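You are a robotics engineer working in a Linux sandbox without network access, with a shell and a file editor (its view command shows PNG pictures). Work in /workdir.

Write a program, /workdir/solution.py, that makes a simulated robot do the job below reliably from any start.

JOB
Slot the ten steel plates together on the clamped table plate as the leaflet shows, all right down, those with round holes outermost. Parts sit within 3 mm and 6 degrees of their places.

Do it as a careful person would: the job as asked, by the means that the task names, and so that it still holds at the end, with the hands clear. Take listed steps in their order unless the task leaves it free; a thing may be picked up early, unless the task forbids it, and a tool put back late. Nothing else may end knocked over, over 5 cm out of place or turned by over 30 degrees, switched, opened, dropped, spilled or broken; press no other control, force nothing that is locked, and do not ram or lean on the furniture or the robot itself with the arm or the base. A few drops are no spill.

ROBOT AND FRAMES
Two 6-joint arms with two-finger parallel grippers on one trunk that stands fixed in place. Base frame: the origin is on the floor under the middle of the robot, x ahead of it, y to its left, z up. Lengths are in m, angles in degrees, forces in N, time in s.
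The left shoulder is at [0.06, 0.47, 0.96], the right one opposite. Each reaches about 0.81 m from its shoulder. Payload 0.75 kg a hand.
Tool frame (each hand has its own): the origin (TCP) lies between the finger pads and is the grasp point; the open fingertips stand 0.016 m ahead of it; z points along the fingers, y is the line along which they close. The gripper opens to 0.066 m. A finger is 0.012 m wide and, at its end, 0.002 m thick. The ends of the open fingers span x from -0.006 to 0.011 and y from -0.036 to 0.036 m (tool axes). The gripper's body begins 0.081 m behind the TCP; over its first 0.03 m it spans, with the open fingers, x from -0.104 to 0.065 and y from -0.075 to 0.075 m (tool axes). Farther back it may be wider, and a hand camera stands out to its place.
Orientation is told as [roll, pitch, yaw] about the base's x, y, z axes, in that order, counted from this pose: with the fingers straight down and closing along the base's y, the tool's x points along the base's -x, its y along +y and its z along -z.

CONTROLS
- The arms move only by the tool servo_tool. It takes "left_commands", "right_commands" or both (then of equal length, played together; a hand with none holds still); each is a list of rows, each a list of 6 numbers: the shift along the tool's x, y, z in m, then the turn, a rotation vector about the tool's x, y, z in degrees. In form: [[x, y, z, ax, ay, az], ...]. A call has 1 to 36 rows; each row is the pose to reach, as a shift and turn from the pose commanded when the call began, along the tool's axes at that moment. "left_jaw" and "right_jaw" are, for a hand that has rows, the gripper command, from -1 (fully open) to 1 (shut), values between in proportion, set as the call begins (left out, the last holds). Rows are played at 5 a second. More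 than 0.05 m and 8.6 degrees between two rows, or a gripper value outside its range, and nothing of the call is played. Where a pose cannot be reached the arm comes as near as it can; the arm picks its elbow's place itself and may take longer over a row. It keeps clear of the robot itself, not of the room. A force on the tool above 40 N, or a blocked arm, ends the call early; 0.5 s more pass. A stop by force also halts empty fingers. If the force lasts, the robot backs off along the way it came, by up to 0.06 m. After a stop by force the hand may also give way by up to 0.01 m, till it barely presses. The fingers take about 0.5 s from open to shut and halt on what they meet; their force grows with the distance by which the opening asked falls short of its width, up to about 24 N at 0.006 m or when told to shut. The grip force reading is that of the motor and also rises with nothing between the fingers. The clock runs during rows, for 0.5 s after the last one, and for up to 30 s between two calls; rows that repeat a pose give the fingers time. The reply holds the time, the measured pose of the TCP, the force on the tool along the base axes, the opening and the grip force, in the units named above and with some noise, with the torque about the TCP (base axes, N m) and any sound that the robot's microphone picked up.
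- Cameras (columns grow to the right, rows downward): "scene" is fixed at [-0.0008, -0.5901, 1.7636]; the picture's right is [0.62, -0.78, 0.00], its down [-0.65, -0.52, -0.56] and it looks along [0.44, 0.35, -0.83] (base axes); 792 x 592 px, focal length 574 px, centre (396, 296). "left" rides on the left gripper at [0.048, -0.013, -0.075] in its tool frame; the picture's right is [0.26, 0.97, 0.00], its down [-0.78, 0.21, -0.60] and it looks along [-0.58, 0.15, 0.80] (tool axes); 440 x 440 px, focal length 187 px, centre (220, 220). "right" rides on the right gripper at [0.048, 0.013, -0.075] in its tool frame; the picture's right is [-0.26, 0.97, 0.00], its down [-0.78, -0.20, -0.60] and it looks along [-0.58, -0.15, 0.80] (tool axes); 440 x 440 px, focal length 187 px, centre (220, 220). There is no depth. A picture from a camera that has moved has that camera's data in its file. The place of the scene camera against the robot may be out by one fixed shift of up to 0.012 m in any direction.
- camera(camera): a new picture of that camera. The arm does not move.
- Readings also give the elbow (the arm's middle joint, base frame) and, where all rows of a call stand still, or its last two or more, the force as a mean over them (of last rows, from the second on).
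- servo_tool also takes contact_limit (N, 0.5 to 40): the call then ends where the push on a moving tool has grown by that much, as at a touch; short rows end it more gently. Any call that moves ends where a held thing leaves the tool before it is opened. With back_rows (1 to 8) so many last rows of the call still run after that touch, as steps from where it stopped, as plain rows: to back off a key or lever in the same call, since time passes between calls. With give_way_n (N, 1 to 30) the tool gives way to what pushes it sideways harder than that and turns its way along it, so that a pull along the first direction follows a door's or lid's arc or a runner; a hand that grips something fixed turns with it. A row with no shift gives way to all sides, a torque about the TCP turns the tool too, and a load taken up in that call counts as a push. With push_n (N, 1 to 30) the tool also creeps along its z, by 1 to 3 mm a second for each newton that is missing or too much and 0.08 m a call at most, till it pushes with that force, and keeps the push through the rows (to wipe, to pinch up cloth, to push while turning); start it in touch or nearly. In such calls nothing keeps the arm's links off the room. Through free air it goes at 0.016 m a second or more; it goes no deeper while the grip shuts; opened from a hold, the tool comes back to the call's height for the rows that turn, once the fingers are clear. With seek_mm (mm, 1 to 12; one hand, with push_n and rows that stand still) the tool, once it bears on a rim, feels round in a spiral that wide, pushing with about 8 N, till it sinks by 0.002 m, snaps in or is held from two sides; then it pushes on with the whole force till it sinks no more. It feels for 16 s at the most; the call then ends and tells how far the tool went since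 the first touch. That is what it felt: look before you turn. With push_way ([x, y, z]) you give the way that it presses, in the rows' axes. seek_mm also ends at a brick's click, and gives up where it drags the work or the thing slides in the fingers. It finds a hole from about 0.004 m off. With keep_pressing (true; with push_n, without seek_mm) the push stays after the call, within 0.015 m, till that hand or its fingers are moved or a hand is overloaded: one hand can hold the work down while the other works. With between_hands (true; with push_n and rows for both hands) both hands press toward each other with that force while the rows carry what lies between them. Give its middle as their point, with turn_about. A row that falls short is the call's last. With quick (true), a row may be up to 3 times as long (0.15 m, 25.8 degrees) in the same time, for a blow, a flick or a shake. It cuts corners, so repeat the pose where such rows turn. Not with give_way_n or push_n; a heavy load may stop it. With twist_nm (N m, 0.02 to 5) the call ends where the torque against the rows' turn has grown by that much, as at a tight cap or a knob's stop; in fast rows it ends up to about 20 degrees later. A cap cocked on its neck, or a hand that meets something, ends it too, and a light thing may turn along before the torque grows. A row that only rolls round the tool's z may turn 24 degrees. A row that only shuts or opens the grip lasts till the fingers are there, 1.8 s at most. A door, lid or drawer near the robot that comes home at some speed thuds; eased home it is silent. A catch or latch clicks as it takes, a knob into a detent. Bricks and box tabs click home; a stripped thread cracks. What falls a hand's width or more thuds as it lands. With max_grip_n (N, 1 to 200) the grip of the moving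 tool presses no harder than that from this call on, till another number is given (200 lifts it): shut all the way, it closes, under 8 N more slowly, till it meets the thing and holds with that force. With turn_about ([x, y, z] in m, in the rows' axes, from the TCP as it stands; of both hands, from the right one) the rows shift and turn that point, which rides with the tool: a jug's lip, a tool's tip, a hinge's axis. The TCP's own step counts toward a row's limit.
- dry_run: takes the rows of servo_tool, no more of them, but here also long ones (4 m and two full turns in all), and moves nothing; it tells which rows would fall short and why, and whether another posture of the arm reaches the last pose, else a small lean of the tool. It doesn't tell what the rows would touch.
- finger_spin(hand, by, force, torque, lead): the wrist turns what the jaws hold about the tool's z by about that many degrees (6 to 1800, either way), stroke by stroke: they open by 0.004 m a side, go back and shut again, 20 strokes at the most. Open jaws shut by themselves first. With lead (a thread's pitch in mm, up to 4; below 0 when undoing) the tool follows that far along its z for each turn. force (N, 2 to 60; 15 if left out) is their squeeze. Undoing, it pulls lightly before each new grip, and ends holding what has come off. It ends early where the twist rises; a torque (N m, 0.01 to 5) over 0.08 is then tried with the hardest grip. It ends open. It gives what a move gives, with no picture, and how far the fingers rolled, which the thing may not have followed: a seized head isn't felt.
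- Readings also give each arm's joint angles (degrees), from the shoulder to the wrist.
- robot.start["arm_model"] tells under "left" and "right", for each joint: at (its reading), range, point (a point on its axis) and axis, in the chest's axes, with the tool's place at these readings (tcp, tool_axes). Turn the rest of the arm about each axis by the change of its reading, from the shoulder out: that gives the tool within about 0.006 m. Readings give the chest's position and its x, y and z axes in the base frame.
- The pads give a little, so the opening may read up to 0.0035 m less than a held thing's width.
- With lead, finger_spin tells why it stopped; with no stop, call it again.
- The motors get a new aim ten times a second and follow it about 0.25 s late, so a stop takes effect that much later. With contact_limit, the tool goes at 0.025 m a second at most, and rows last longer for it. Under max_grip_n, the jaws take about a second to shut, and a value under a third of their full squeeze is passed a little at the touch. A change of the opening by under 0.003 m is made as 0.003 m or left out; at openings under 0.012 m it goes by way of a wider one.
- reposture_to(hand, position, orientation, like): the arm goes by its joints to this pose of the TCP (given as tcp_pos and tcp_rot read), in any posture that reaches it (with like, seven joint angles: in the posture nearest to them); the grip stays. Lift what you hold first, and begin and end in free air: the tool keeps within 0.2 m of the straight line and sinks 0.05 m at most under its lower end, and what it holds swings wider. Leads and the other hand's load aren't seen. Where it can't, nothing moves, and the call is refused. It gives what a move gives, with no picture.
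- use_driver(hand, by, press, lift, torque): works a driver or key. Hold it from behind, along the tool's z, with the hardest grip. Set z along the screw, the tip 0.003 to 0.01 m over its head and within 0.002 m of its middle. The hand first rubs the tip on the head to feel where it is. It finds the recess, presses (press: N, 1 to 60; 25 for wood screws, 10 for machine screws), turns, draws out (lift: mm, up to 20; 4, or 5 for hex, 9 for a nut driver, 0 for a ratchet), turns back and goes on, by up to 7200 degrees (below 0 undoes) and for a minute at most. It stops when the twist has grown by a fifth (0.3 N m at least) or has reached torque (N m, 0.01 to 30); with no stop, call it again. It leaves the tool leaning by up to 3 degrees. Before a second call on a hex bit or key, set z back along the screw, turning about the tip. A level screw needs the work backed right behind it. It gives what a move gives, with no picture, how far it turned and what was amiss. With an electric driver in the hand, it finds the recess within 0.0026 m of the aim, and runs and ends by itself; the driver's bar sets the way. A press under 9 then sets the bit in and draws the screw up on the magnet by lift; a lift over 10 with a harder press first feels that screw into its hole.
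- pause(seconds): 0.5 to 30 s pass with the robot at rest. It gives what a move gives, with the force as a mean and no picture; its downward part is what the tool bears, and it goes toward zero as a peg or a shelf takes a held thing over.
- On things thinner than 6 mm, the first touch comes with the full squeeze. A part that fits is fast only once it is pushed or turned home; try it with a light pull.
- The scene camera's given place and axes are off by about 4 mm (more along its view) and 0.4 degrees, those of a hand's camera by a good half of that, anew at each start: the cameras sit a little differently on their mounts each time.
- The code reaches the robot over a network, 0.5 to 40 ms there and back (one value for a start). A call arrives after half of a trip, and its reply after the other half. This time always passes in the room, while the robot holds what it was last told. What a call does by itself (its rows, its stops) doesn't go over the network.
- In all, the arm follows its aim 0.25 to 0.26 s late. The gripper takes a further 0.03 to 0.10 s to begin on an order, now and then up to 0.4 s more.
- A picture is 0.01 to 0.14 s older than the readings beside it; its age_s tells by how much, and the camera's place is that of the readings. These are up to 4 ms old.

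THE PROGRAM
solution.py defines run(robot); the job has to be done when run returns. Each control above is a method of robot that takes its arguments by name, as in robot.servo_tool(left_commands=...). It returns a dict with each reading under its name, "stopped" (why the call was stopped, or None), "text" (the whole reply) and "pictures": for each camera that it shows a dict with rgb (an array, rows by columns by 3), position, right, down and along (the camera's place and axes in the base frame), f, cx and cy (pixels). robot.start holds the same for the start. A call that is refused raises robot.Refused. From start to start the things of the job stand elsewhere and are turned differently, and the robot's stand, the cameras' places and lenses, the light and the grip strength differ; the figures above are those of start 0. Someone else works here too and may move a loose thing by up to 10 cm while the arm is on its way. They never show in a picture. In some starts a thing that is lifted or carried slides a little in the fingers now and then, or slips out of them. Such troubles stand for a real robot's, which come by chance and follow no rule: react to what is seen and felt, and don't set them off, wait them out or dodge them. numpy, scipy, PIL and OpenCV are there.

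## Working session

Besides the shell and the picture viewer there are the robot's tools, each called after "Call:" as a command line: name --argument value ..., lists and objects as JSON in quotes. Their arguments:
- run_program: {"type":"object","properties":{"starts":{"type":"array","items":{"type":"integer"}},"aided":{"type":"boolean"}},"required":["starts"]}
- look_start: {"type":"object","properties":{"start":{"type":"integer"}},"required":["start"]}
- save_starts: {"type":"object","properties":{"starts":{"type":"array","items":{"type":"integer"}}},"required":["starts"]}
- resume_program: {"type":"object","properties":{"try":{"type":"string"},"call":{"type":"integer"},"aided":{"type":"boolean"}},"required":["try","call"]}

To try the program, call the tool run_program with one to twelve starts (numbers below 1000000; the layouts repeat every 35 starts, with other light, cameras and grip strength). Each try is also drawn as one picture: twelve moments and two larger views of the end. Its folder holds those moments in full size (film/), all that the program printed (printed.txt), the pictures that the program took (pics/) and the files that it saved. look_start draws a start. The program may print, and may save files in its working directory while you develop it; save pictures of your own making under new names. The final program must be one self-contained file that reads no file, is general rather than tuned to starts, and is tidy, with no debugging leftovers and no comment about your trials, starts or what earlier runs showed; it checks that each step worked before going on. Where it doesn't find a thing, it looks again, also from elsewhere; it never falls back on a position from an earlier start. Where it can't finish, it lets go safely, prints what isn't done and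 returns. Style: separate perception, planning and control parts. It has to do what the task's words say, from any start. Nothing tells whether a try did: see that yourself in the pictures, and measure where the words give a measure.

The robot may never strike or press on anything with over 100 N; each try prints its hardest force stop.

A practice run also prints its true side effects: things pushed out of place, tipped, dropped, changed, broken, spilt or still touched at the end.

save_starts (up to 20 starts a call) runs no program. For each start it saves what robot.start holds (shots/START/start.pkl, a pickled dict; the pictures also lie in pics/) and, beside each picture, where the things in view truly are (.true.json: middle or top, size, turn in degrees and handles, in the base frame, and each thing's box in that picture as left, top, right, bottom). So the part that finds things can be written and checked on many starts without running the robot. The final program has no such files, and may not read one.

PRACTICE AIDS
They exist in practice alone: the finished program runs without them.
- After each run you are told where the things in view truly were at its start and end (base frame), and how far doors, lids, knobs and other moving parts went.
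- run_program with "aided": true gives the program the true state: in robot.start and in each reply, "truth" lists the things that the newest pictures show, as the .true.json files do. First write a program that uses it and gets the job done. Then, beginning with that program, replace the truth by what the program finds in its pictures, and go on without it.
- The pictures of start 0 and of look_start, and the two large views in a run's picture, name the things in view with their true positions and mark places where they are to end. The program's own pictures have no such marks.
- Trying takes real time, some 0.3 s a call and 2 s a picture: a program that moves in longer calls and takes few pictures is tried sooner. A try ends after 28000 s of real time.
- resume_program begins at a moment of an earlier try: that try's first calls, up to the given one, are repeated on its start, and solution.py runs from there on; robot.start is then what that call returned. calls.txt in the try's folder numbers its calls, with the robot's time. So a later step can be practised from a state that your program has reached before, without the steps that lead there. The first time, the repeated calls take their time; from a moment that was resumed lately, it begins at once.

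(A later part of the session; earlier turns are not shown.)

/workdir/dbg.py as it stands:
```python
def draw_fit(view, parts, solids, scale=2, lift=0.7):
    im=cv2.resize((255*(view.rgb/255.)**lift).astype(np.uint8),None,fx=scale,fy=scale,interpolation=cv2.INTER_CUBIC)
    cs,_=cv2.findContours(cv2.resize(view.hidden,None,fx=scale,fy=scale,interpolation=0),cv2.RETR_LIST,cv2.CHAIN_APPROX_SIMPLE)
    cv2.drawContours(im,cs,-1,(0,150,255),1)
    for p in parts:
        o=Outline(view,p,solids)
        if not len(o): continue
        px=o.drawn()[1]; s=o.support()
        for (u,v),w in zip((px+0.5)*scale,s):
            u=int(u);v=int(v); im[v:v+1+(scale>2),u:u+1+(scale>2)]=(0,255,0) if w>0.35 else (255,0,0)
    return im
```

```bash
cd /workdir; ls; wc -l src/*; cat mk.sh; cat ed.py
```

```text
__pycache__
an10.py
an11.py
an12.py
an13.py
an14.sh
an15.py
an16.py
an17.py
an18.py
an19.py
an20.py
an21.py
an22.py
an23.py
an24.py
an3.py
an4.py
an5.py
an6.py
an7.py
an8.py
an9.py
base.py
dbg.py
dbg_run.py
ed.py
ed1.py
exp1.py
exp10.py
exp2.py
exp3.py
exp4.py
exp5.py
exp6.py
exp7.py
exp8.py
exp9.py
exp_common.py
fit1.py
fit2.py
inj.py
lay.py
log.txt
m1.py
mk.sh
mont.py
o1.txt
o2.txt
off.py
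p1.py
p2.py
p3.py
pics
rows.pkl
runs
shots
solution.py
src
src_v13
src_v15
src_v22
src_v24
src_v25
src_v28
src_v31
src_v32
start0
t1.py
t10.py
t11.py
t12.py
t13.py
t14.py
t15.py
t16.py
t17.py
t18.py
t19.py
t2.py
t20.py
t21.py
t22.py
t23.py
t3.py
t4.py
t5.py
t6.py
t7.py
t8.py
t9.py
util.py
v
  189 src/a_head.py
  281 src/b_track.py
  297 src/c_arm.py
  354 src/d_sight.py
  205 src/e_plan.py
  381 src/f_job.py
  267 src/g_main.py
 1974 total
#!/bin/bash
if [ "$1" = final ]; then cat src/[a-g]_*.py > solution.py; else cat src/[a-g]_*.py dbg.py dbg_run.py "$@" > solution.py; fi
python3 -m pyflakes solution.py 2>/dev/null | head
python3 -c "import runpy; runpy.run_path('solution.py')['run']; print('imports')"
def sub(path, *pairs):
    s = open(path).read()
    for a, b in pairs:
        assert s.count(a) == 1, (path, s.count(a), a)
        s = s.replace(a, b)
    open(path, 'w').write(s)
```

```bash
cd /workdir; cat src/a_head.py src/b_track.py
```

```text
"""Slot ten steel plates together on the clamped table plate."""
import re
from contextlib import suppress

import cv2
import numpy as np
from scipy.spatial import ConvexHull, cKDTree
from scipy.spatial.transform import Rotation

# ======================================================================================
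# Geometry: poses are 4 x 4 matrices, small changes are (shift in m, turn in rad)
# ======================================================================================
DEG = np.pi / 180


def pose(position=(0, 0, 0), axes=None):
    out = np.eye(4)
    out[:3, 3] = position
    if axes is not None:
        out[:3, :3] = axes
    return out


def shift(x=0.0, y=0.0, z=0.0):
    return pose((x, y, z))


def turn(axis, degrees):
    return pose(axes=Rotation.from_euler(axis, degrees, degrees=True).as_matrix())


def inverse(a):
    return pose(-a[:3, :3].T @ a[:3, 3], a[:3, :3].T)


def apply(a, points):
    return np.asarray(points, float) @ a[:3, :3].T + a[:3, 3]


def change(d):
    return pose(d[:3], Rotation.from_rotvec(d[3:]).as_matrix())


def difference(a, b):
    """The change that leads from pose a to pose b, along the axes of a."""
    d = inverse(a) @ b
    return np.r_[d[:3, 3], Rotation.from_matrix(d[:3, :3]).as_rotvec()]


def spread(mm, degrees):
    """A covariance from standard deviations of shift and turn."""
    return np.diag(np.r_[np.ones(3) * mm * 1e-3, np.ones(3) * degrees * DEG] ** 2)


def about(point, covariance):
    """A covariance of changes about a point, told about the origin."""
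    lever = np.eye(6)
    lever[:3, 3:] = np.cross(point, np.eye(3)).T
    return lever @ covariance @ lever.T


def between(a, b, share):
    return a @ change(difference(a, b) * share)


def box(x, y, z):
    return np.array([(a, b, c) for a in x for b in y for c in z], float)


# ======================================================================================
# The parts. A plate's frame: x along it, y through it, z up from the edge that it rests on
# ======================================================================================
THICK, HEIGHT, PITCH = 0.004, 0.050, 0.050
TAB_DEPTH, TAB_WIDTH, TAB_AT = 0.006, 0.030, 0.050
SLOT_WIDTH, CHAMFER, HOLE_RADIUS = 0.0048, 0.002, 0.008
LONG, SHORT = 0.270, 0.170
TABLE_SIZE = (0.176, 0.276, 0.006)
LONG_SEATS = (np.arange(4) - 1.5) * PITCH
SHORT_SEATS = (np.arange(6) - 2.5) * PITCH
CLAMPS = [(0.097 * a, 0.100 * b) for a in (-1, 1) for b in (-1, 1)]


def circle(x, y, radius):
    angles = np.linspace(0, -2 * np.pi, 24, endpoint=False)
    return np.c_[x + radius * np.cos(angles), y + radius * np.sin(angles)]


def rectangle(x, y, width, height):
    return np.array([(-1, -1), (1, -1), (1, 1), (-1, 1)]) * (width / 2, height / 2) + (x, y)


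class Shape:
    """A flat part: loops (the material on their left) drawn out to a thickness."""
    CELL = 0.00025

    def __init__(self, loops, faces, frame):
        self.faces, self.frame = faces, frame
        self.low, self.high = loops[0].min(0), loops[0].max(0)
        self.solid = np.zeros(np.ceil((self.high - self.low) / self.CELL).astype(int)[::-1] + 1, np.uint8)
        cv2.fillPoly(self.solid, [np.round((c - self.low) / self.CELL).astype(np.int32) for c in loops], 1)
        self.solid = cv2.erode(self.solid, np.ones((3, 3), np.uint8), borderValue=0).astype(bool)
        self.weight = self.solid.sum() * self.CELL ** 2 * (faces[1] - faces[0]) * 78000
        edges = []
        for number, loop in enumerate(loops):
            runs = np.roll(loop, -1, 0) - loop
            lengths = np.linalg.norm(runs, axis=1)
            runs = runs / lengths[:, None]
            walls = np.c_[runs[:, 1], -runs[:, 0], np.zeros(len(runs))]
            for face, side in zip(faces, (-1, 1)):
                for start, run, length, wall in zip(loop, runs, lengths, walls):
                    count = int(np.ceil(length / 0.001))
                    for along in (np.arange(count) + 0.5) * length / count:
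                        edges.append(np.r_[start + run * along, face, run, 0, 0, 0, side, wall, length / count, number])
            for k, corner in enumerate(loop):
                if runs[k - 1, 0] * runs[k, 1] - runs[k - 1, 1] * runs[k, 0] > 0.5:
                    for depth in np.linspace(*faces, 5)[1:-1]:
                        edges.append(np.r_[corner, depth, 0, 0, 1, walls[k - 1], walls[k], 0.0013, number])
        edges = np.array(edges)
        axes = frame[:3, :3].T
        self.points = apply(frame, edges[:, :3])
        self.tangents, self.normals, self.walls = (edges[:, k:k + 3] @ axes for k in (3, 6, 9))
        self.lengths, self.loop = edges[:, 12], edges[:, 13].astype(int)

    def hides(self, eye, points):
        """Which points (own frame) lie behind the part as seen from the eye."""
        back = inverse(self.frame)
        eye, points = apply(back, eye), apply(back, points)
        rays = eye - points
        rays[np.abs(rays) < 1e-9] = 1e-9
        low = (np.r_[self.low, self.faces[0] + 0.0002] - points) / rays
        high = (np.r_[self.high, self.faces[1] - 0.0002] - points) / rays
        enter = np.maximum(np.minimum(low, high).max(1), 0)
        leave = np.minimum(np.maximum(low, high).min(1), 1)
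        hidden = leave > enter
        steps = enter[hidden, None] + (leave - enter)[hidden, None] * np.linspace(0.02, 0.98, 7)
        cells = (points[hidden, None, :2] + rays[hidden, None, :2] * steps[..., None] - self.low) / self.CELL
        cells = np.clip(np.round(cells).astype(int), 0, np.array(self.solid.shape[::-1]) - 1)
        hidden[hidden] = self.solid[cells[..., 1], cells[..., 0]].any(1)
        return hidden


def plate_shape(length, holed):
    def slot(x, edge, way):
        half, inward = SLOT_WIDTH / 2, edge + way * CHAMFER
        side = [(half + CHAMFER, edge), (half, inward), (half, HEIGHT / 2)]
        return [(x - way * a, b) for a, b in side] + [(x + way * a, b) for a, b in side[::-1]]

    def tab(x):
        half = TAB_WIDTH / 2
        side = [(half, 0), (half, CHAMFER - TAB_DEPTH), (half - CHAMFER, -TAB_DEPTH)]
        return [(x - a, b) for a, b in side] + [(x + a, b) for a, b in side[::-1]]

    if length == LONG:
        seats = SHORT_SEATS
        bottom = tab(-TAB_AT) + tab(TAB_AT)
        top = [p for x in seats[::-1] for p in slot(x, HEIGHT, -1)]
    else:
        seats = LONG_SEATS
        bottom, top = [p for x in seats for p in slot(x, 0, 1)], []
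    end = length / 2
    outline = np.array([(-end, 0)] + bottom + [(end, 0), (end, HEIGHT)] + top + [(-end, HEIGHT)])
    holes = [circle(x + PITCH / 2, HEIGHT / 2, HOLE_RADIUS) for x in seats[:-1]] if holed else []
    return Shape([outline] + holes, (-THICK / 2, THICK / 2), turn('x', 90))


def table_shape():
    holes = [circle(x + PITCH / 2, y + PITCH / 2, HOLE_RADIUS) for x in LONG_SEATS[:-1] for y in SHORT_SEATS[:-1]]
    slots = [rectangle(x, y, SLOT_WIDTH, TAB_WIDTH + 0.0005)[::-1] for x in LONG_SEATS for y in (-TAB_AT, TAB_AT)]
    return Shape([rectangle(0, 0, *TABLE_SIZE[:2])] + holes + slots, (-TABLE_SIZE[2], 0), np.eye(4))


PLATE_SHAPES = {(length, holed): plate_shape(length, holed) for length in (LONG, SHORT) for holed in (False, True)}
TABLE_SHAPE = table_shape()

# The gripper in its tool frame, as convex pieces. A finger: z, its span in x, its span outward.
FINGER = np.vstack([box(x, d, (z,)) for z, x, d in (
    (0.017, (-0.005, 0.006), (0.000, 0.003)), (-0.022, (-0.018, 0.019), (0.003, 0.018)),
    (-0.046, (-0.028, 0.029), (0.005, 0.026)), (-0.058, (-0.028, 0.024), (0.006, 0.026)),
    (-0.080, (-0.020, 0.018), (0.007, 0.026)))])
PAD = (0, 0, 0.005)
GRIPPER_BODY = [box((-0.022, 0.022), (-0.075, 0.075), (-0.102, -0.078)),
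                box((-0.038, 0.030), (-0.030, 0.030), (-0.200, -0.080)),
                box((-0.110, -0.030), (-0.023, 0.023), (-0.140, -0.095)),
                box((0.020, 0.066), (-0.024, 0.024), (-0.096, -0.072))]


def fingers(width):
    return [(FINGER + (0, width / 2, 0)) * (1, side, 1) for side in (-1, 1)]


# ======================================================================================
# Perception: the parts' edges are fitted to the pictures
# ======================================================================================
class Frame:
    """A pose in a parent frame (or the room), with what is known of it before a fit."""

    def __init__(self, local, parent=None, shape=None):
        self.local, self.parent, self.shape = local, parent, shape
        self.expected, self.covariance = local, None

    def expect(self, local, covariance):
        self.local, self.expected, self.covariance = local, local, covariance

    def chain(self):
        return [self] + (self.parent.chain() if self.parent else [])

    @property
    def world(self):
        return self.parent.world @ self.local if self.parent else self.local


def camera_pose(picture):
    axes = np.array([picture['right'], picture['down'], picture['along']]).T
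    return pose(picture['position'], Rotation.from_matrix(axes).as_matrix())


class View:
    """A picture, the frame of its camera and the pixels that the robot hides."""
    BINS = 12

    def __init__(self, picture, frame):
        self.frame, self.rgb = frame, np.ascontiguousarray(picture['rgb'])
        self.focal, self.centre = picture['f'], np.array([picture['cx'], picture['cy']]) - 0.5
        self.size = np.array(self.rgb.shape[1::-1])
        self.image = cv2.GaussianBlur(np.sqrt(self.rgb.astype(np.float32) / 255 + 0.02), (0, 0), 0.7)
        self.slope = [cv2.Sobel(self.image, cv2.CV_32F, 1 - k, k, ksize=3, scale=0.125) for k in (0, 1)]
        strength = np.sqrt((self.slope[0] ** 2 + self.slope[1] ** 2).sum(2))
        self.noise = max(float(np.percentile(strength, 35)), 0.003)
        self.hidden = np.zeros(self.rgb.shape[:2], np.uint8)
        self.maps = {}

    def pixels(self, local):
        return local[..., :2] / np.maximum(local[..., 2:], 1e-3) * self.focal + self.centre

    def project(self, points):
        return self.pixels(apply(inverse(self.frame.world), points))

    def hide(self, corners, margin):
        """Leave out the pixels of a convex solid, given by its corners in the room."""
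        near = 0.004
        local = apply(inverse(self.frame.world), corners)
        front, back = local[local[:, 2] > near], local[local[:, 2] <= near]
        if len(front):
            cuts = [a + (b - a) * (a[2] - near) / (a[2] - b[2]) for a in front for b in back]
            hull = cv2.convexHull(np.round(self.pixels(np.array(list(front) + cuts))).astype(np.int32))
            cv2.fillConvexPoly(self.hidden, hull, 1)
            cv2.polylines(self.hidden, [hull], True, 1, 2 * margin + 1)

    def clear(self, pixels):
        inside = ((pixels > 3) & (pixels < self.size - 4)).all(-1)
        cells = np.clip(np.round(pixels).astype(int), 0, self.size - 1)
        return inside & (self.hidden[cells[..., 1], cells[..., 0]] == 0)

    @staticmethod
    def sample(image, pixels):
        flat = pixels.reshape(len(pixels), -1, 2).astype(np.float32)
        values = cv2.remap(image, flat[..., 0], flat[..., 1], cv2.INTER_LINEAR, borderMode=cv2.BORDER_REPLICATE)
        return values.reshape(pixels.shape[:-1] + image.shape[2:])

    def saturate(self, strength):
        return strength ** 2 / (strength ** 2 + (3 * self.noise) ** 2)

    def edge_maps(self, blur):
        """For each direction, how much an edge across it stands out near each pixel."""
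        if not self.maps:
            maps = []
            for angle in np.arange(self.BINS) * np.pi / self.BINS:
                c, s = np.float32(np.cos(angle)), np.float32(np.sin(angle))
                across = np.linalg.norm(self.slope[0] * c + self.slope[1] * s, axis=2)
                along = np.linalg.norm(self.slope[1] * c - self.slope[0] * s, axis=2)
                maps.append(self.saturate(np.maximum(across - 1.5 * along, 0)) * (self.hidden == 0))
            self.maps[0] = maps
        if blur not in self.maps:
            grow = np.ones((2 * (blur // 2) + 1,) * 2, np.uint8)
            grown = [cv2.dilate(cv2.GaussianBlur(m, (0, 0), 0.8), grow) for m in self.maps[0]]
            maps = np.array([cv2.GaussianBlur(m, (0, 0), 0.5 * blur) - 0.7 * cv2.GaussianBlur(m, (0, 0), 3 + 2 * blur)
                             for m in grown])
            maps[:, [0, -1]] = maps[:, :, [0, -1]] = 0
            self.maps[blur] = maps
        return self.maps[blur]

    def find_edges(self, pixels, normals, reach):
        """Distance along each normal to the likeliest edge within reach, and its weight."""
        steps = np.arange(-reach - 1, reach + 1.01, 0.5)
        tangents = normals[:, ::-1] * (-1, 1)
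        spots = (pixels[:, None, None] + normals[:, None, None] * steps[:, None, None]
                 + tangents[:, None, None] * np.array([-1.2, 0, 1.2])[:, None])
        gx, gy = (self.sample(g, spots).mean(2) for g in self.slope)
        nx, ny = normals[:, 0, None, None], normals[:, 1, None, None]
        across, along = np.linalg.norm(gx * nx + gy * ny, axis=2), np.linalg.norm(gy * nx - gx * ny, axis=2)
        before, middle, after = across[:, :-2], across[:, 1:-1], across[:, 2:]
        strength = np.maximum(middle - along[:, 1:-1], 0) * ((middle > before) & (middle >= after))
        best = np.argmax(np.sqrt(strength) * np.exp(-(steps[1:-1] / reach) ** 2), axis=1)
        before, middle, after, strength = (a[np.arange(len(best)), best] for a in (before, middle, after, strength))
        peak = np.clip(0.25 * (after - before) / np.maximum(2 * middle - before - after, 1e-9), -0.25, 0.25)
        return steps[1:-1][best] + peak, self.saturate(strength)


class Outline:
    """Samples on those edges of a part that a view should show. Edges that fall on one line count once."""

    def __init__(self, view, part, solids, spacing=2.5):
        self.view, self.part = view, part
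        shape, place, eye = part.shape, part.world, view.frame.world[:3, 3]
        rays = apply(inverse(place), eye) - shape.points
        keep = np.flatnonzero(np.maximum((rays * shape.normals).sum(1), (rays * shape.walls).sum(1)) > 0)
        points = apply(place, shape.points[keep])
        ahead = apply(inverse(view.frame.world), points)[:, 2] > 0.02
        keep = keep[ahead & view.clear(view.project(points))]
        ends = [view.project(apply(place, shape.points[keep] + k * shape.tangents[keep] * shape.lengths[keep, None]))
                for k in (0, 1)]
        run = np.cumsum(np.linalg.norm(ends[1] - ends[0], axis=1)) // spacing
        keep = keep[np.diff(run, prepend=0) > 0]
        for solid in solids:
            back = inverse(solid.world)
            keep = keep[~solid.shape.hides(apply(back, eye), apply(back @ place, shape.points[keep]))]
        pixels = view.project(apply(place, shape.points[keep]))
        crowd = cKDTree(pixels).query_ball_point(pixels, spacing / 2, return_length=True)
        keep = keep[np.diff(np.cumsum(1 / crowd) // 1, prepend=0) > 0]
        self.index, self.points, self.tangents = keep, shape.points[keep], shape.tangents[keep]

    def __len__(self):
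        return len(self.index)

    def drawn(self):
        """The samples in camera axes, their pixels and the edge normals there."""
        place = inverse(self.view.frame.world) @ self.part.world
        local = apply(place, self.points)
        pixels = self.view.pixels(local)
        run = self.view.pixels(local + self.tangents @ place[:3, :3].T * 1e-4) - pixels
        return local, pixels, run[:, ::-1] * (-1, 1) / np.maximum(np.linalg.norm(run, axis=1, keepdims=True), 1e-12)

    def motion(self, free):
        """How the samples' pixels move with a change of each free frame: samples x 2 x (6 per frame)."""
        local = self.drawn()[0]
        camera = self.view.frame.world
        lens = np.zeros((len(self), 2, 3))
        lens[:, 0, 0] = lens[:, 1, 1] = 1
        lens[:, :, 2] = -local[:, :2] / local[:, 2:]
        lens *= (self.view.focal / local[:, 2])[:, None, None]
        blocks = []
        for frame in free:
            sign = (frame in self.part.chain()) - (frame in self.view.frame.chain())
            relative = inverse(frame.world) @ camera
            by_shift = sign * lens @ relative[:3, :3].T
            blocks += [by_shift, np.cross(apply(relative, local)[:, None], by_shift)]
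        return np.concatenate(blocks, axis=2)

    def support(self):
        """For each sample, how well the picture shows an edge right there (0 to 1)."""
        if not len(self):
            return np.zeros(0)
        _, pixels, normals = self.drawn()
        distance, weight = self.view.find_edges(pixels, normals, 1.5)
        return weight * np.exp(-(distance / 0.9) ** 2)


class Fit:
    """Moves the free frames until the parts' edges lie on the edges in the views."""
    PIXEL_ERROR = 1.5

    def __init__(self, views, parts, free, solids):
        self.views, self.parts, self.free, self.solids = views, parts, free, solids
        self.covariance = None

    def outlines(self, spacing=2.5):
        found = [Outline(view, part, self.solids, spacing) for view in self.views for part in self.parts]
        return [outline for outline in found if len(outline)]

    def state(self):
        return [frame.local for frame in self.free]

    def restore(self, state):
        for frame, local in zip(self.free, state):
            frame.local = local

    def move(self, step):
        for frame, d in zip(self.free, step.reshape(-1, 6)):
            frame.local = frame.local @ change(d)

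    def prior(self):
        """The free frames' offsets from what was expected, and the weight of that expectation."""
        weight = np.zeros((6 * len(self.free),) * 2)
        for k, frame in enumerate(self.free):
            weight[6 * k:6 * k + 6, 6 * k:6 * k + 6] = np.linalg.inv(frame.covariance)
        return np.concatenate([difference(frame.expected, frame.local) for frame in self.free]), weight

    def refine(self, reaches=(4, 3, 2, 2, 1.5, 1.5)):
        outlines = []
        for count, reach in enumerate(reaches):
            if count % 3 == 0:
                outlines = self.outlines()
            offset, prior = self.prior()
            rows, distances, weights = [np.zeros((0, len(offset)))], [[]], [[]]
            for outline in outlines:
                _, pixels, normals = outline.drawn()
                distance, weight = outline.view.find_edges(pixels, normals, reach)
                rows.append(np.einsum('ni,nij->nj', normals, outline.motion(self.free)))
                distances.append(distance)
                weights.append(weight / self.PIXEL_ERROR ** 2)
            rows, distances, weights = np.vstack(rows), np.concatenate(distances), np.concatenate(weights)
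            step = np.zeros(len(offset))
            for _ in range(4):
                robust = weights / (1 + ((distances - rows @ step) / (0.45 * reach)) ** 2) ** 2
                normal = rows.T @ (rows * robust[:, None]) + prior
                step = np.linalg.solve(normal, rows.T @ (robust * distances) - prior @ offset)
            self.move(step)
            self.covariance = np.linalg.inv(normal)

    def score(self, sizes):
        """How well the views show the parts; no view counts for more than the given number of samples."""
        offset, prior = self.prior()
        outlines = self.outlines()
        seen = [np.concatenate([[]] + [o.support() - 0.25 for o in outlines if o.view is view]) for view in self.views]
        shown = sum(s.sum() * min(size / max(len(s), 1), 1) for s, size in zip(seen, sizes))
        return shown - 1.5 * offset @ prior @ offset

    def search(self, tries=3):
        """Look for the poses all over their expected spread, then refine the best few."""
        start, rng = self.state(), np.random.default_rng(0)
        outlines = self.outlines()
        sizes = [sum(len(o) for o in outlines if o.view is view) + 20 for view in self.views]
        outlines = self.outlines(6.0)
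        candidates = [np.zeros(6 * len(self.free))]
        if outlines:
            candidates += self.coarse_steps(outlines, rng, tries)
        results = []
        for step in candidates:
            self.restore(start)
            self.move(step)
            self.refine((3, 2, 2, 1.5))
            results.append((self.score(sizes), len(results), self.state()))
        self.restore(max(results)[2])
        self.refine((2, 1.5, 1.5))

    def coarse_steps(self, outlines, rng, count):
        offset, prior = self.prior()
        root = np.linalg.cholesky(np.linalg.inv(prior))
        drawn = []
        for outline in outlines:
            _, pixels, normals = outline.drawn()
            bins = np.round(np.arctan2(normals[:, 1], normals[:, 0]) * View.BINS / np.pi).astype(int) % View.BINS
            drawn.append((outline.view, pixels.astype(np.float32), bins, outline.motion(self.free)))
        moves = np.vstack([motion.reshape(-1, len(offset)) for *_, motion in drawn])
        seen = moves.T @ moves * 2 / len(moves)

        def scores(steps, blur):
            total = -0.25 * np.einsum('ki,ij,kj->k', steps + offset, prior, steps + offset)
            for view, pixels, bins, motion in drawn:
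                moved = (steps @ motion.reshape(-1, len(offset)).T).astype(np.float32).reshape(len(steps), -1, 2)
                cells = np.clip(moved + pixels + 0.5, 0, view.size - 1).astype(np.int32)
                total += view.edge_maps(blur)[bins, cells[..., 1], cells[..., 0]].sum(1)
            return total

        def distinct(steps, values, apart, limit):
            steps, chosen = steps[np.argsort(-values)], []
            while len(steps) and len(chosen) < limit:
                chosen.append(steps[0])
                gaps = steps - steps[0]
                steps = steps[np.einsum('ki,ij,kj->k', gaps, seen, gaps) > apart ** 2]
            return np.array(chosen)

        steps = rng.standard_normal((2500, len(offset))) @ root.T * 1.2 - offset
        for blur, keep in ((8, 60), (6, 50), (4, 40), (4, 30), (2, 20), (2, 12)):
            best = distinct(steps, scores(steps, blur), 0.5 * blur, keep)
            scatter = np.linalg.cholesky(np.linalg.inv(prior + seen * 6 / blur ** 2))
            steps = np.repeat(best, 900 // keep, axis=0)
            steps = np.vstack([best, steps + rng.standard_normal(steps.shape) @ scatter.T * 0.8])
        return list(distinct(steps, scores(steps, 2), 2.0, count))
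```

```bash
cd /workdir; cat src/c_arm.py
```

```text
# ======================================================================================
# Control: one arm, with its sag, its friction and the error of its readings
# ======================================================================================
FINGERS_DOWN = pose(axes=np.diag([-1.0, 1.0, -1.0]))
JOINTS = [0, 1, 3, 4, 5, 6]
OPEN = 0.066
STRETCHED, BENT, WELL_BENT = 29, 36, 50
SHOULDER, ELBOW = 1, 2


class Trouble(Exception):
    """A step did not work."""


def tool_pose(reply, hand):
    axes = Rotation.from_euler('xyz', reply[hand + '_tcp_rot'], degrees=True).as_matrix()
    return pose(reply[hand + '_tcp_pos'], axes) @ FINGERS_DOWN


class Kinematics:
    def __init__(self, model, chest):
        self.rest = np.radians(model['at'])[JOINTS]
        self.limits = np.radians(model['range'])[JOINTS]
        self.points = apply(chest, np.array(model['point'])[JOINTS])
        axes = np.array(model['axis'])[JOINTS] @ chest[:3, :3].T
        self.axes = axes / np.linalg.norm(axes, axis=1, keepdims=True)
        self.tool = chest @ pose(model['tcp'], Rotation.from_matrix(np.array(model['tool_axes']).T).as_matrix())
        self.shoulder, self.wrist = self.points[1], apply(inverse(self.tool), self.points[4])
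        self.links = np.linalg.norm([self.points[2] - self.shoulder, self.points[4] - self.points[2]], axis=1)
        self.zeros = self.rest[1:3] - self.bends(self.tool)

    def bends(self, tool):
        """The upper arm's angle from upright and the elbow's bend that bring the wrist behind this tool pose."""
        (upper, fore), way = self.links, apply(tool, self.wrist) - self.shoulder
        bend = np.arccos(np.clip((way @ way - upper ** 2 - fore ** 2) / (2 * upper * fore), -1, 1))
        rise = np.arctan2(fore * np.sin(bend), upper + fore * np.cos(bend))
        return np.array([np.arctan2(np.hypot(*way[:2]), way[2]) - rise, bend])

    def posture(self, tool):
        """The joint angles for a pose with the elbow up and the wrist bent down."""
        way, rest = apply(tool, self.wrist) - self.shoulder, self.points[4] - self.shoulder
        waist = self.rest[0] + (np.arctan2(way[1], way[0]) - np.arctan2(rest[1], rest[0])) * self.axes[0, 2]
        angles = np.r_[waist, self.bends(tool) + self.zeros, 0, 1, 0]
        angles[5] = difference(self.forward(angles)[0], tool)[5] * np.sign(self.axes[5] @ self.tool[:3, 2])
        angles = self.solve(tool, angles)[0]
        if np.sin(angles[4]) < 0:
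            angles[3:] = angles[3] + np.pi, -angles[4], angles[5] + np.pi
        return (angles + np.pi) % (2 * np.pi) - np.pi

    def forward(self, angles):
        """The tool's pose, its Jacobian and the joints' places."""
        turns = Rotation.from_rotvec(self.axes * (angles - self.rest)[:, None]).as_matrix()
        chain, axes, points = np.eye(4), [], []
        for rotation, axis, point in zip(turns, self.axes, self.points):
            axes.append(chain[:3, :3] @ axis)
            points.append(apply(chain, point))
            chain = chain @ pose(point - rotation @ point, rotation)
        tool, axes, points = chain @ self.tool, np.array(axes), np.array(points)
        return tool, np.vstack([np.cross(axes, tool[:3, 3] - points).T, axes.T]), points

    def solve(self, target, angles, resting=()):
        """Joint angles for a pose, near the given ones, and how far (m) they miss it. Resting joints stay."""
        angles, scale = np.array(angles), np.repeat([1, 0.05 if resting else 0.2], 3)
        for _ in range(40):
            tool, jacobian, _ = self.forward(angles)
            error = (difference(tool, target).reshape(2, 3) @ tool[:3, :3].T).ravel() * scale
            if np.linalg.norm(error) < 1e-5:
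                break
            jacobian = jacobian * scale[:, None] * [joint not in resting for joint in range(6)]
            step = np.linalg.solve(jacobian.T @ jacobian + 2e-5 * np.eye(6), jacobian.T @ error)
            angles += step * min(1, 0.5 / np.abs(step).max())
            angles[2] = max(angles[2], 16 * DEG)
        return angles, np.linalg.norm(error)


class ReadingError:
    """Learns from pictures how far the tool truly is from where it is read (a Gaussian process)."""

    def __init__(self):
        self.places, self.errors, self.noises = [], [], []

    @staticmethod
    def place(reading, load):
        return np.r_[reading[:3, 3] / 0.25, reading[:3, :3].ravel() / 1.3, load / 6]

    @staticmethod
    def kernel(a, b):
        gap = np.linalg.norm(a[:, None] - b, axis=2)
        return (np.kron(np.ones_like(gap), spread(11, 2.2)) + np.kron(np.exp(-gap ** 2 / 2), spread(3, 1.2))
                + np.kron(np.exp(-gap / 0.4), spread(1.2, 0.4)))

    def add(self, reading, load, true, covariance):
        axes = np.kron(np.eye(2), true[:3, :3])
        self.places.append(self.place(reading, load))
        self.errors.append(np.r_[true[:3, 3] - reading[:3, 3],
                                 Rotation.from_matrix(true[:3, :3] @ reading[:3, :3].T).as_rotvec()])
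        self.noises.append(axes @ covariance @ axes.T)

    def at(self, reading, load):
        """The error (room axes) expected at a reading, and its covariance."""
        here = self.place(reading, load)[None]
        own = self.kernel(here, here)
        if not self.places:
            return np.zeros(6), own
        places = np.array(self.places)
        ages = np.arange(len(places))[::-1]
        near = np.argsort(np.linalg.norm(places - here, axis=1) + 0.002 * ages)[:14]
        known = self.kernel(places[near], places[near])
        for k, index in enumerate(near):
            known[6 * k:6 * k + 6, 6 * k:6 * k + 6] += self.noises[index] + spread(0.6, 0.25) * min(ages[index], 2)
        cross = self.kernel(here, places[near])
        gain = np.linalg.solve(known, cross.T).T
        return gain @ np.array(self.errors)[near].ravel(), own - gain @ cross.T

    @staticmethod
    def applied(reading, error):
        return pose(reading[:3, 3] + error[:3], Rotation.from_rotvec(error[3:]).as_matrix() @ reading[:3, :3])


class Arm:
    """Loads are lists of (force on the tool in room axes, where it acts in tool axes)."""
    STIFFNESS = np.array([60.0, 188.0, 270.0, 55.0, 60.0, 20.0])
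    FRICTION = np.array([0.13, 0.10, 0.12, 0.08, 0.17, 0.15]) * DEG
    RUBBING = np.array([1.0, 1.0, 0.8, 0.6, 0.65, 1.0])
    LEARNING = np.array([0.35, 0.35, 0.1, 0.2, 0.1, 0.2])
    SHOULDER_MARGIN, MOST_LAG = 2.5 * DEG, 3.78 * DEG

    def __init__(self, robot, hand):
        start = robot.start
        self.robot, self.hand, self.reply = robot, hand, start
        self.side = 1 if hand == 'left' else -1
        chest = pose(start['chest position'], np.array(start['chest axes']).T)
        self.kinematics = Kinematics(start['arm_model'][hand], chest)
        self.error = ReadingError()
        self.command, self.opening = self.reading, self.width
        self.loads = []
        self.lag_bias = np.zeros((2, 6))

    @property
    def reading(self):
        return tool_pose(self.reply, self.hand)

    @property
    def width(self):
        return self.reply[self.hand + '_width']

    @property
    def angles(self):
        return self.kinematics.solve(self.reading, np.radians(self.reply[self.hand + '_joint angles'])[JOINTS])[0]

    @property
    def load(self):
        return -sum(force[2] for force, _ in self.loads)

    def believed(self):
        """The tool's true pose as far as it is known, and the covariance of that in tool axes."""
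        error, covariance = self.error.at(self.reading, self.load)
        tool = self.error.applied(self.reading, error)
        axes = np.kron(np.eye(2), tool[:3, :3])
        return tool, axes.T @ covariance @ axes

    @property
    def tool(self):
        return self.believed()[0]

    def reading_for(self, tool):
        return self.error.applied(tool, -self.error.at(tool, self.load)[0])

    def bends(self, tool):
        return self.kinematics.bends(self.reading_for(tool)) + self.kinematics.zeros

    def reaches(self, tool, bend=BENT):
        """Whether the arm reaches a pose with its elbow bent by at least so many degrees."""
        shoulder, elbow = self.bends(tool)
        return shoulder <= self.kinematics.limits[1, 1] - self.SHOULDER_MARGIN and elbow >= bend * DEG

    def wrist_room(self, tool, roll=180):
        """Degrees to spare before the wrist nears its limits or its stretched-out posture, or the forearm this roll."""
        wrist, limits = self.kinematics.posture(self.reading_for(tool))[3:] / DEG, self.kinematics.limits[3:] / DEG
        room = np.minimum(wrist - limits[:, 0], limits[:, 1] - wrist) - (8, 8, 3)
        return min(*room, wrist[1] - 13, roll - abs(wrist[0]))

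    def at_ease(self, tool):
        return self.reaches(tool) and self.wrist_room(tool) > 0

    def lags(self, angles, loads):
        """How far each joint stays from its command while it turns forward (row 0) and backward (row 1)."""
        tool, jacobian, points = self.kinematics.forward(angles)
        wrist = -np.cross(jacobian[3:].T, points[4] - points)[:, 2]
        own = (wrist * (0, 6.1, 3.0, 0, 0, 0) - jacobian[2] * (0, 3.5, 2.6, 1.6, 1.1, 0)) / self.STIFFNESS
        wrench = sum((np.r_[force, np.cross(tool[:3, :3] @ point, force)] for force, point in loads), np.zeros(6))
        sag = own + wrench @ jacobian / self.STIFFNESS
        friction = self.RUBBING * (self.FRICTION + 0.36 * np.abs(own) + 0.31 * np.abs(sag))
        return np.array([sag - friction, sag + friction]) + self.lag_bias

    def call(self, control, command, **arguments):
        try:
            self.reply = control(**arguments)
        except self.robot.Refused as refusal:
            raise Trouble('a move of the %s arm was refused: %s' % (self.hand, refusal))
        self.command = command
        if self.reply['stopped']:
            self.command = self.reading
            raise Trouble('the %s arm was stopped: %s' % (self.hand, self.reply['stopped']))

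    def send(self, commands, jaw=None, **options):
        """Play commanded poses; steps too long for one row are split."""
        poses = [self.command]
        for command in commands:
            start = poses[-1]
            step = difference(start, command)
            count = int(np.ceil(max(np.linalg.norm(step[:3]) / 0.045, np.linalg.norm(step[3:]) / (7.5 * DEG), 1)))
            poses += [between(start, command, (k + 1) / count) for k in range(count)]
        if jaw is not None:
            self.opening, options[self.hand + '_jaw'] = jaw, float(np.clip(1 - 2 * jaw / OPEN, -1, 1))
        for first in range(1, len(poses), 36):
            self.play(poses[first:first + 36], **options)

    def play(self, poses, **options):
        """One call. A plate that comes loose from the open fingers ends it early, but is no reason to stop."""
        rows = [(difference(self.command, p) / np.array([1, 1, 1, DEG, DEG, DEG])).tolist() for p in poses]
        try:
            self.call(self.robot.servo_tool, poses[-1], **{self.hand + '_commands': rows}, **options)
        except Trouble as trouble:
            loosened = re.search(r'row (\d+).*left the tool', str(trouble))
            if not (loosened and self.opening):
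                raise
            self.send(poses[int(loosened[1]) - 1:])

    def track(self, path, loads, resting, **options):
        """Run along joint waypoints, one to a row, with each joint's lag taken up in advance."""
        previous = self.angles
        forward, backward = self.lags(previous, self.loads)
        lag = previous - self.kinematics.solve(self.command, previous)[0]
        state = np.clip((lag - forward) / np.maximum(backward - forward, 0.05 * DEG), -0.5, 1.5)
        way, commands = np.zeros(6), []
        for row, angles in enumerate(path[:1] + path):
            moving = np.abs(angles - previous) > 0.04 * DEG
            way = np.where(moving, np.sign(angles - previous), way)
            previous = np.where(moving & (row > 0), angles, previous)
            state = np.where(way == 0, state, way < 0)
            for joint in resting:
                state[joint] = np.clip(state[joint if ELBOW in resting else ELBOW], 0.25, 0.8)
            share = min(row / min(len(path), 4), 1)
            forward, backward = (1 - share) * self.lags(angles, self.loads) + share * self.lags(angles, loads)
            lag = forward + state * np.maximum(backward - forward, 0.05 * DEG)
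            commands.append(self.kinematics.forward(previous - lag)[0])
        self.loads = loads
        self.send(commands + commands[-1:] * 2, **options)
        return way

    def joint_path(self, tools, speed, resting):
        """Joint waypoints through true tool poses at a speed in m/s, along straight lines unless joints rest."""
        here, path = self.reading, [self.angles]
        for goal in map(self.reading_for, tools):
            step = difference(here, goal)
            count = int(np.ceil(max(np.linalg.norm(step[:3]), 0.2 * np.linalg.norm(step[3:]), 1e-6) / (0.2 * speed)))
            for share in [1] if resting else np.arange(1, count + 1) / count:
                angles, miss = self.kinematics.solve(between(here, goal, share), path[-1], resting)
                if miss > 0.004:
                    raise Trouble('the %s arm does not reach that far' % self.hand)
                path += list(np.linspace(path[-1], angles, 1 + (count if resting else 1))[1:])
            here = goal
        return path[1:]

    def move(self, *tools, speed=0.08, loads=None, free=True, resting=(), **options):
        """Move through true tool poses. In free air, what is left over improves the model of the lags."""
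        path = self.joint_path(tools, speed, resting)
        if loads is not None:
            path += path[-1:] * (4 - len(path))
        way = self.track(path, self.loads if loads is None else loads, resting, **options)
        if free:
            left_over = np.clip(self.angles - path[-1], -0.5 * DEG, 0.5 * DEG)
            self.lag_bias += self.LEARNING * left_over * np.array([way > 0, way < 0])

    def nudge(self, tool):
        """Add what is missing to the command, the shoulder left at rest, so that friction gives way in the end."""
        angles = self.angles
        goal = self.kinematics.solve(self.reading_for(tool), angles, [SHOULDER])[0]
        step = np.clip(goal - angles, -0.4 * DEG, 0.4 * DEG)
        self.send([self.kinematics.forward(self.kinematics.solve(self.command, angles)[0] + step)[0]] * 2)

    def can_raise(self, loads):
        """Whether the shoulder's motor is strong enough to raise these loads from here."""
        return (self.lags(self.angles, loads) - self.lag_bias)[1, SHOULDER] < self.MOST_LAG

    def swing(self, tool):
        """Go to a pose in free air by the joints."""
        goal = self.reading_for(tool)
        like = np.insert(np.degrees(self.kinematics.posture(goal)), 2, 0)
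        orientation = Rotation.from_matrix((goal @ FINGERS_DOWN)[:3, :3]).as_euler('xyz', degrees=True)
        self.call(self.robot.reposture_to, goal, hand=self.hand, position=goal[:3, 3].tolist(),
                  orientation=orientation.tolist(), like=like.tolist())

    def set_jaw(self, width, **options):
        self.send([self.command] * 5, jaw=width, **options)
```

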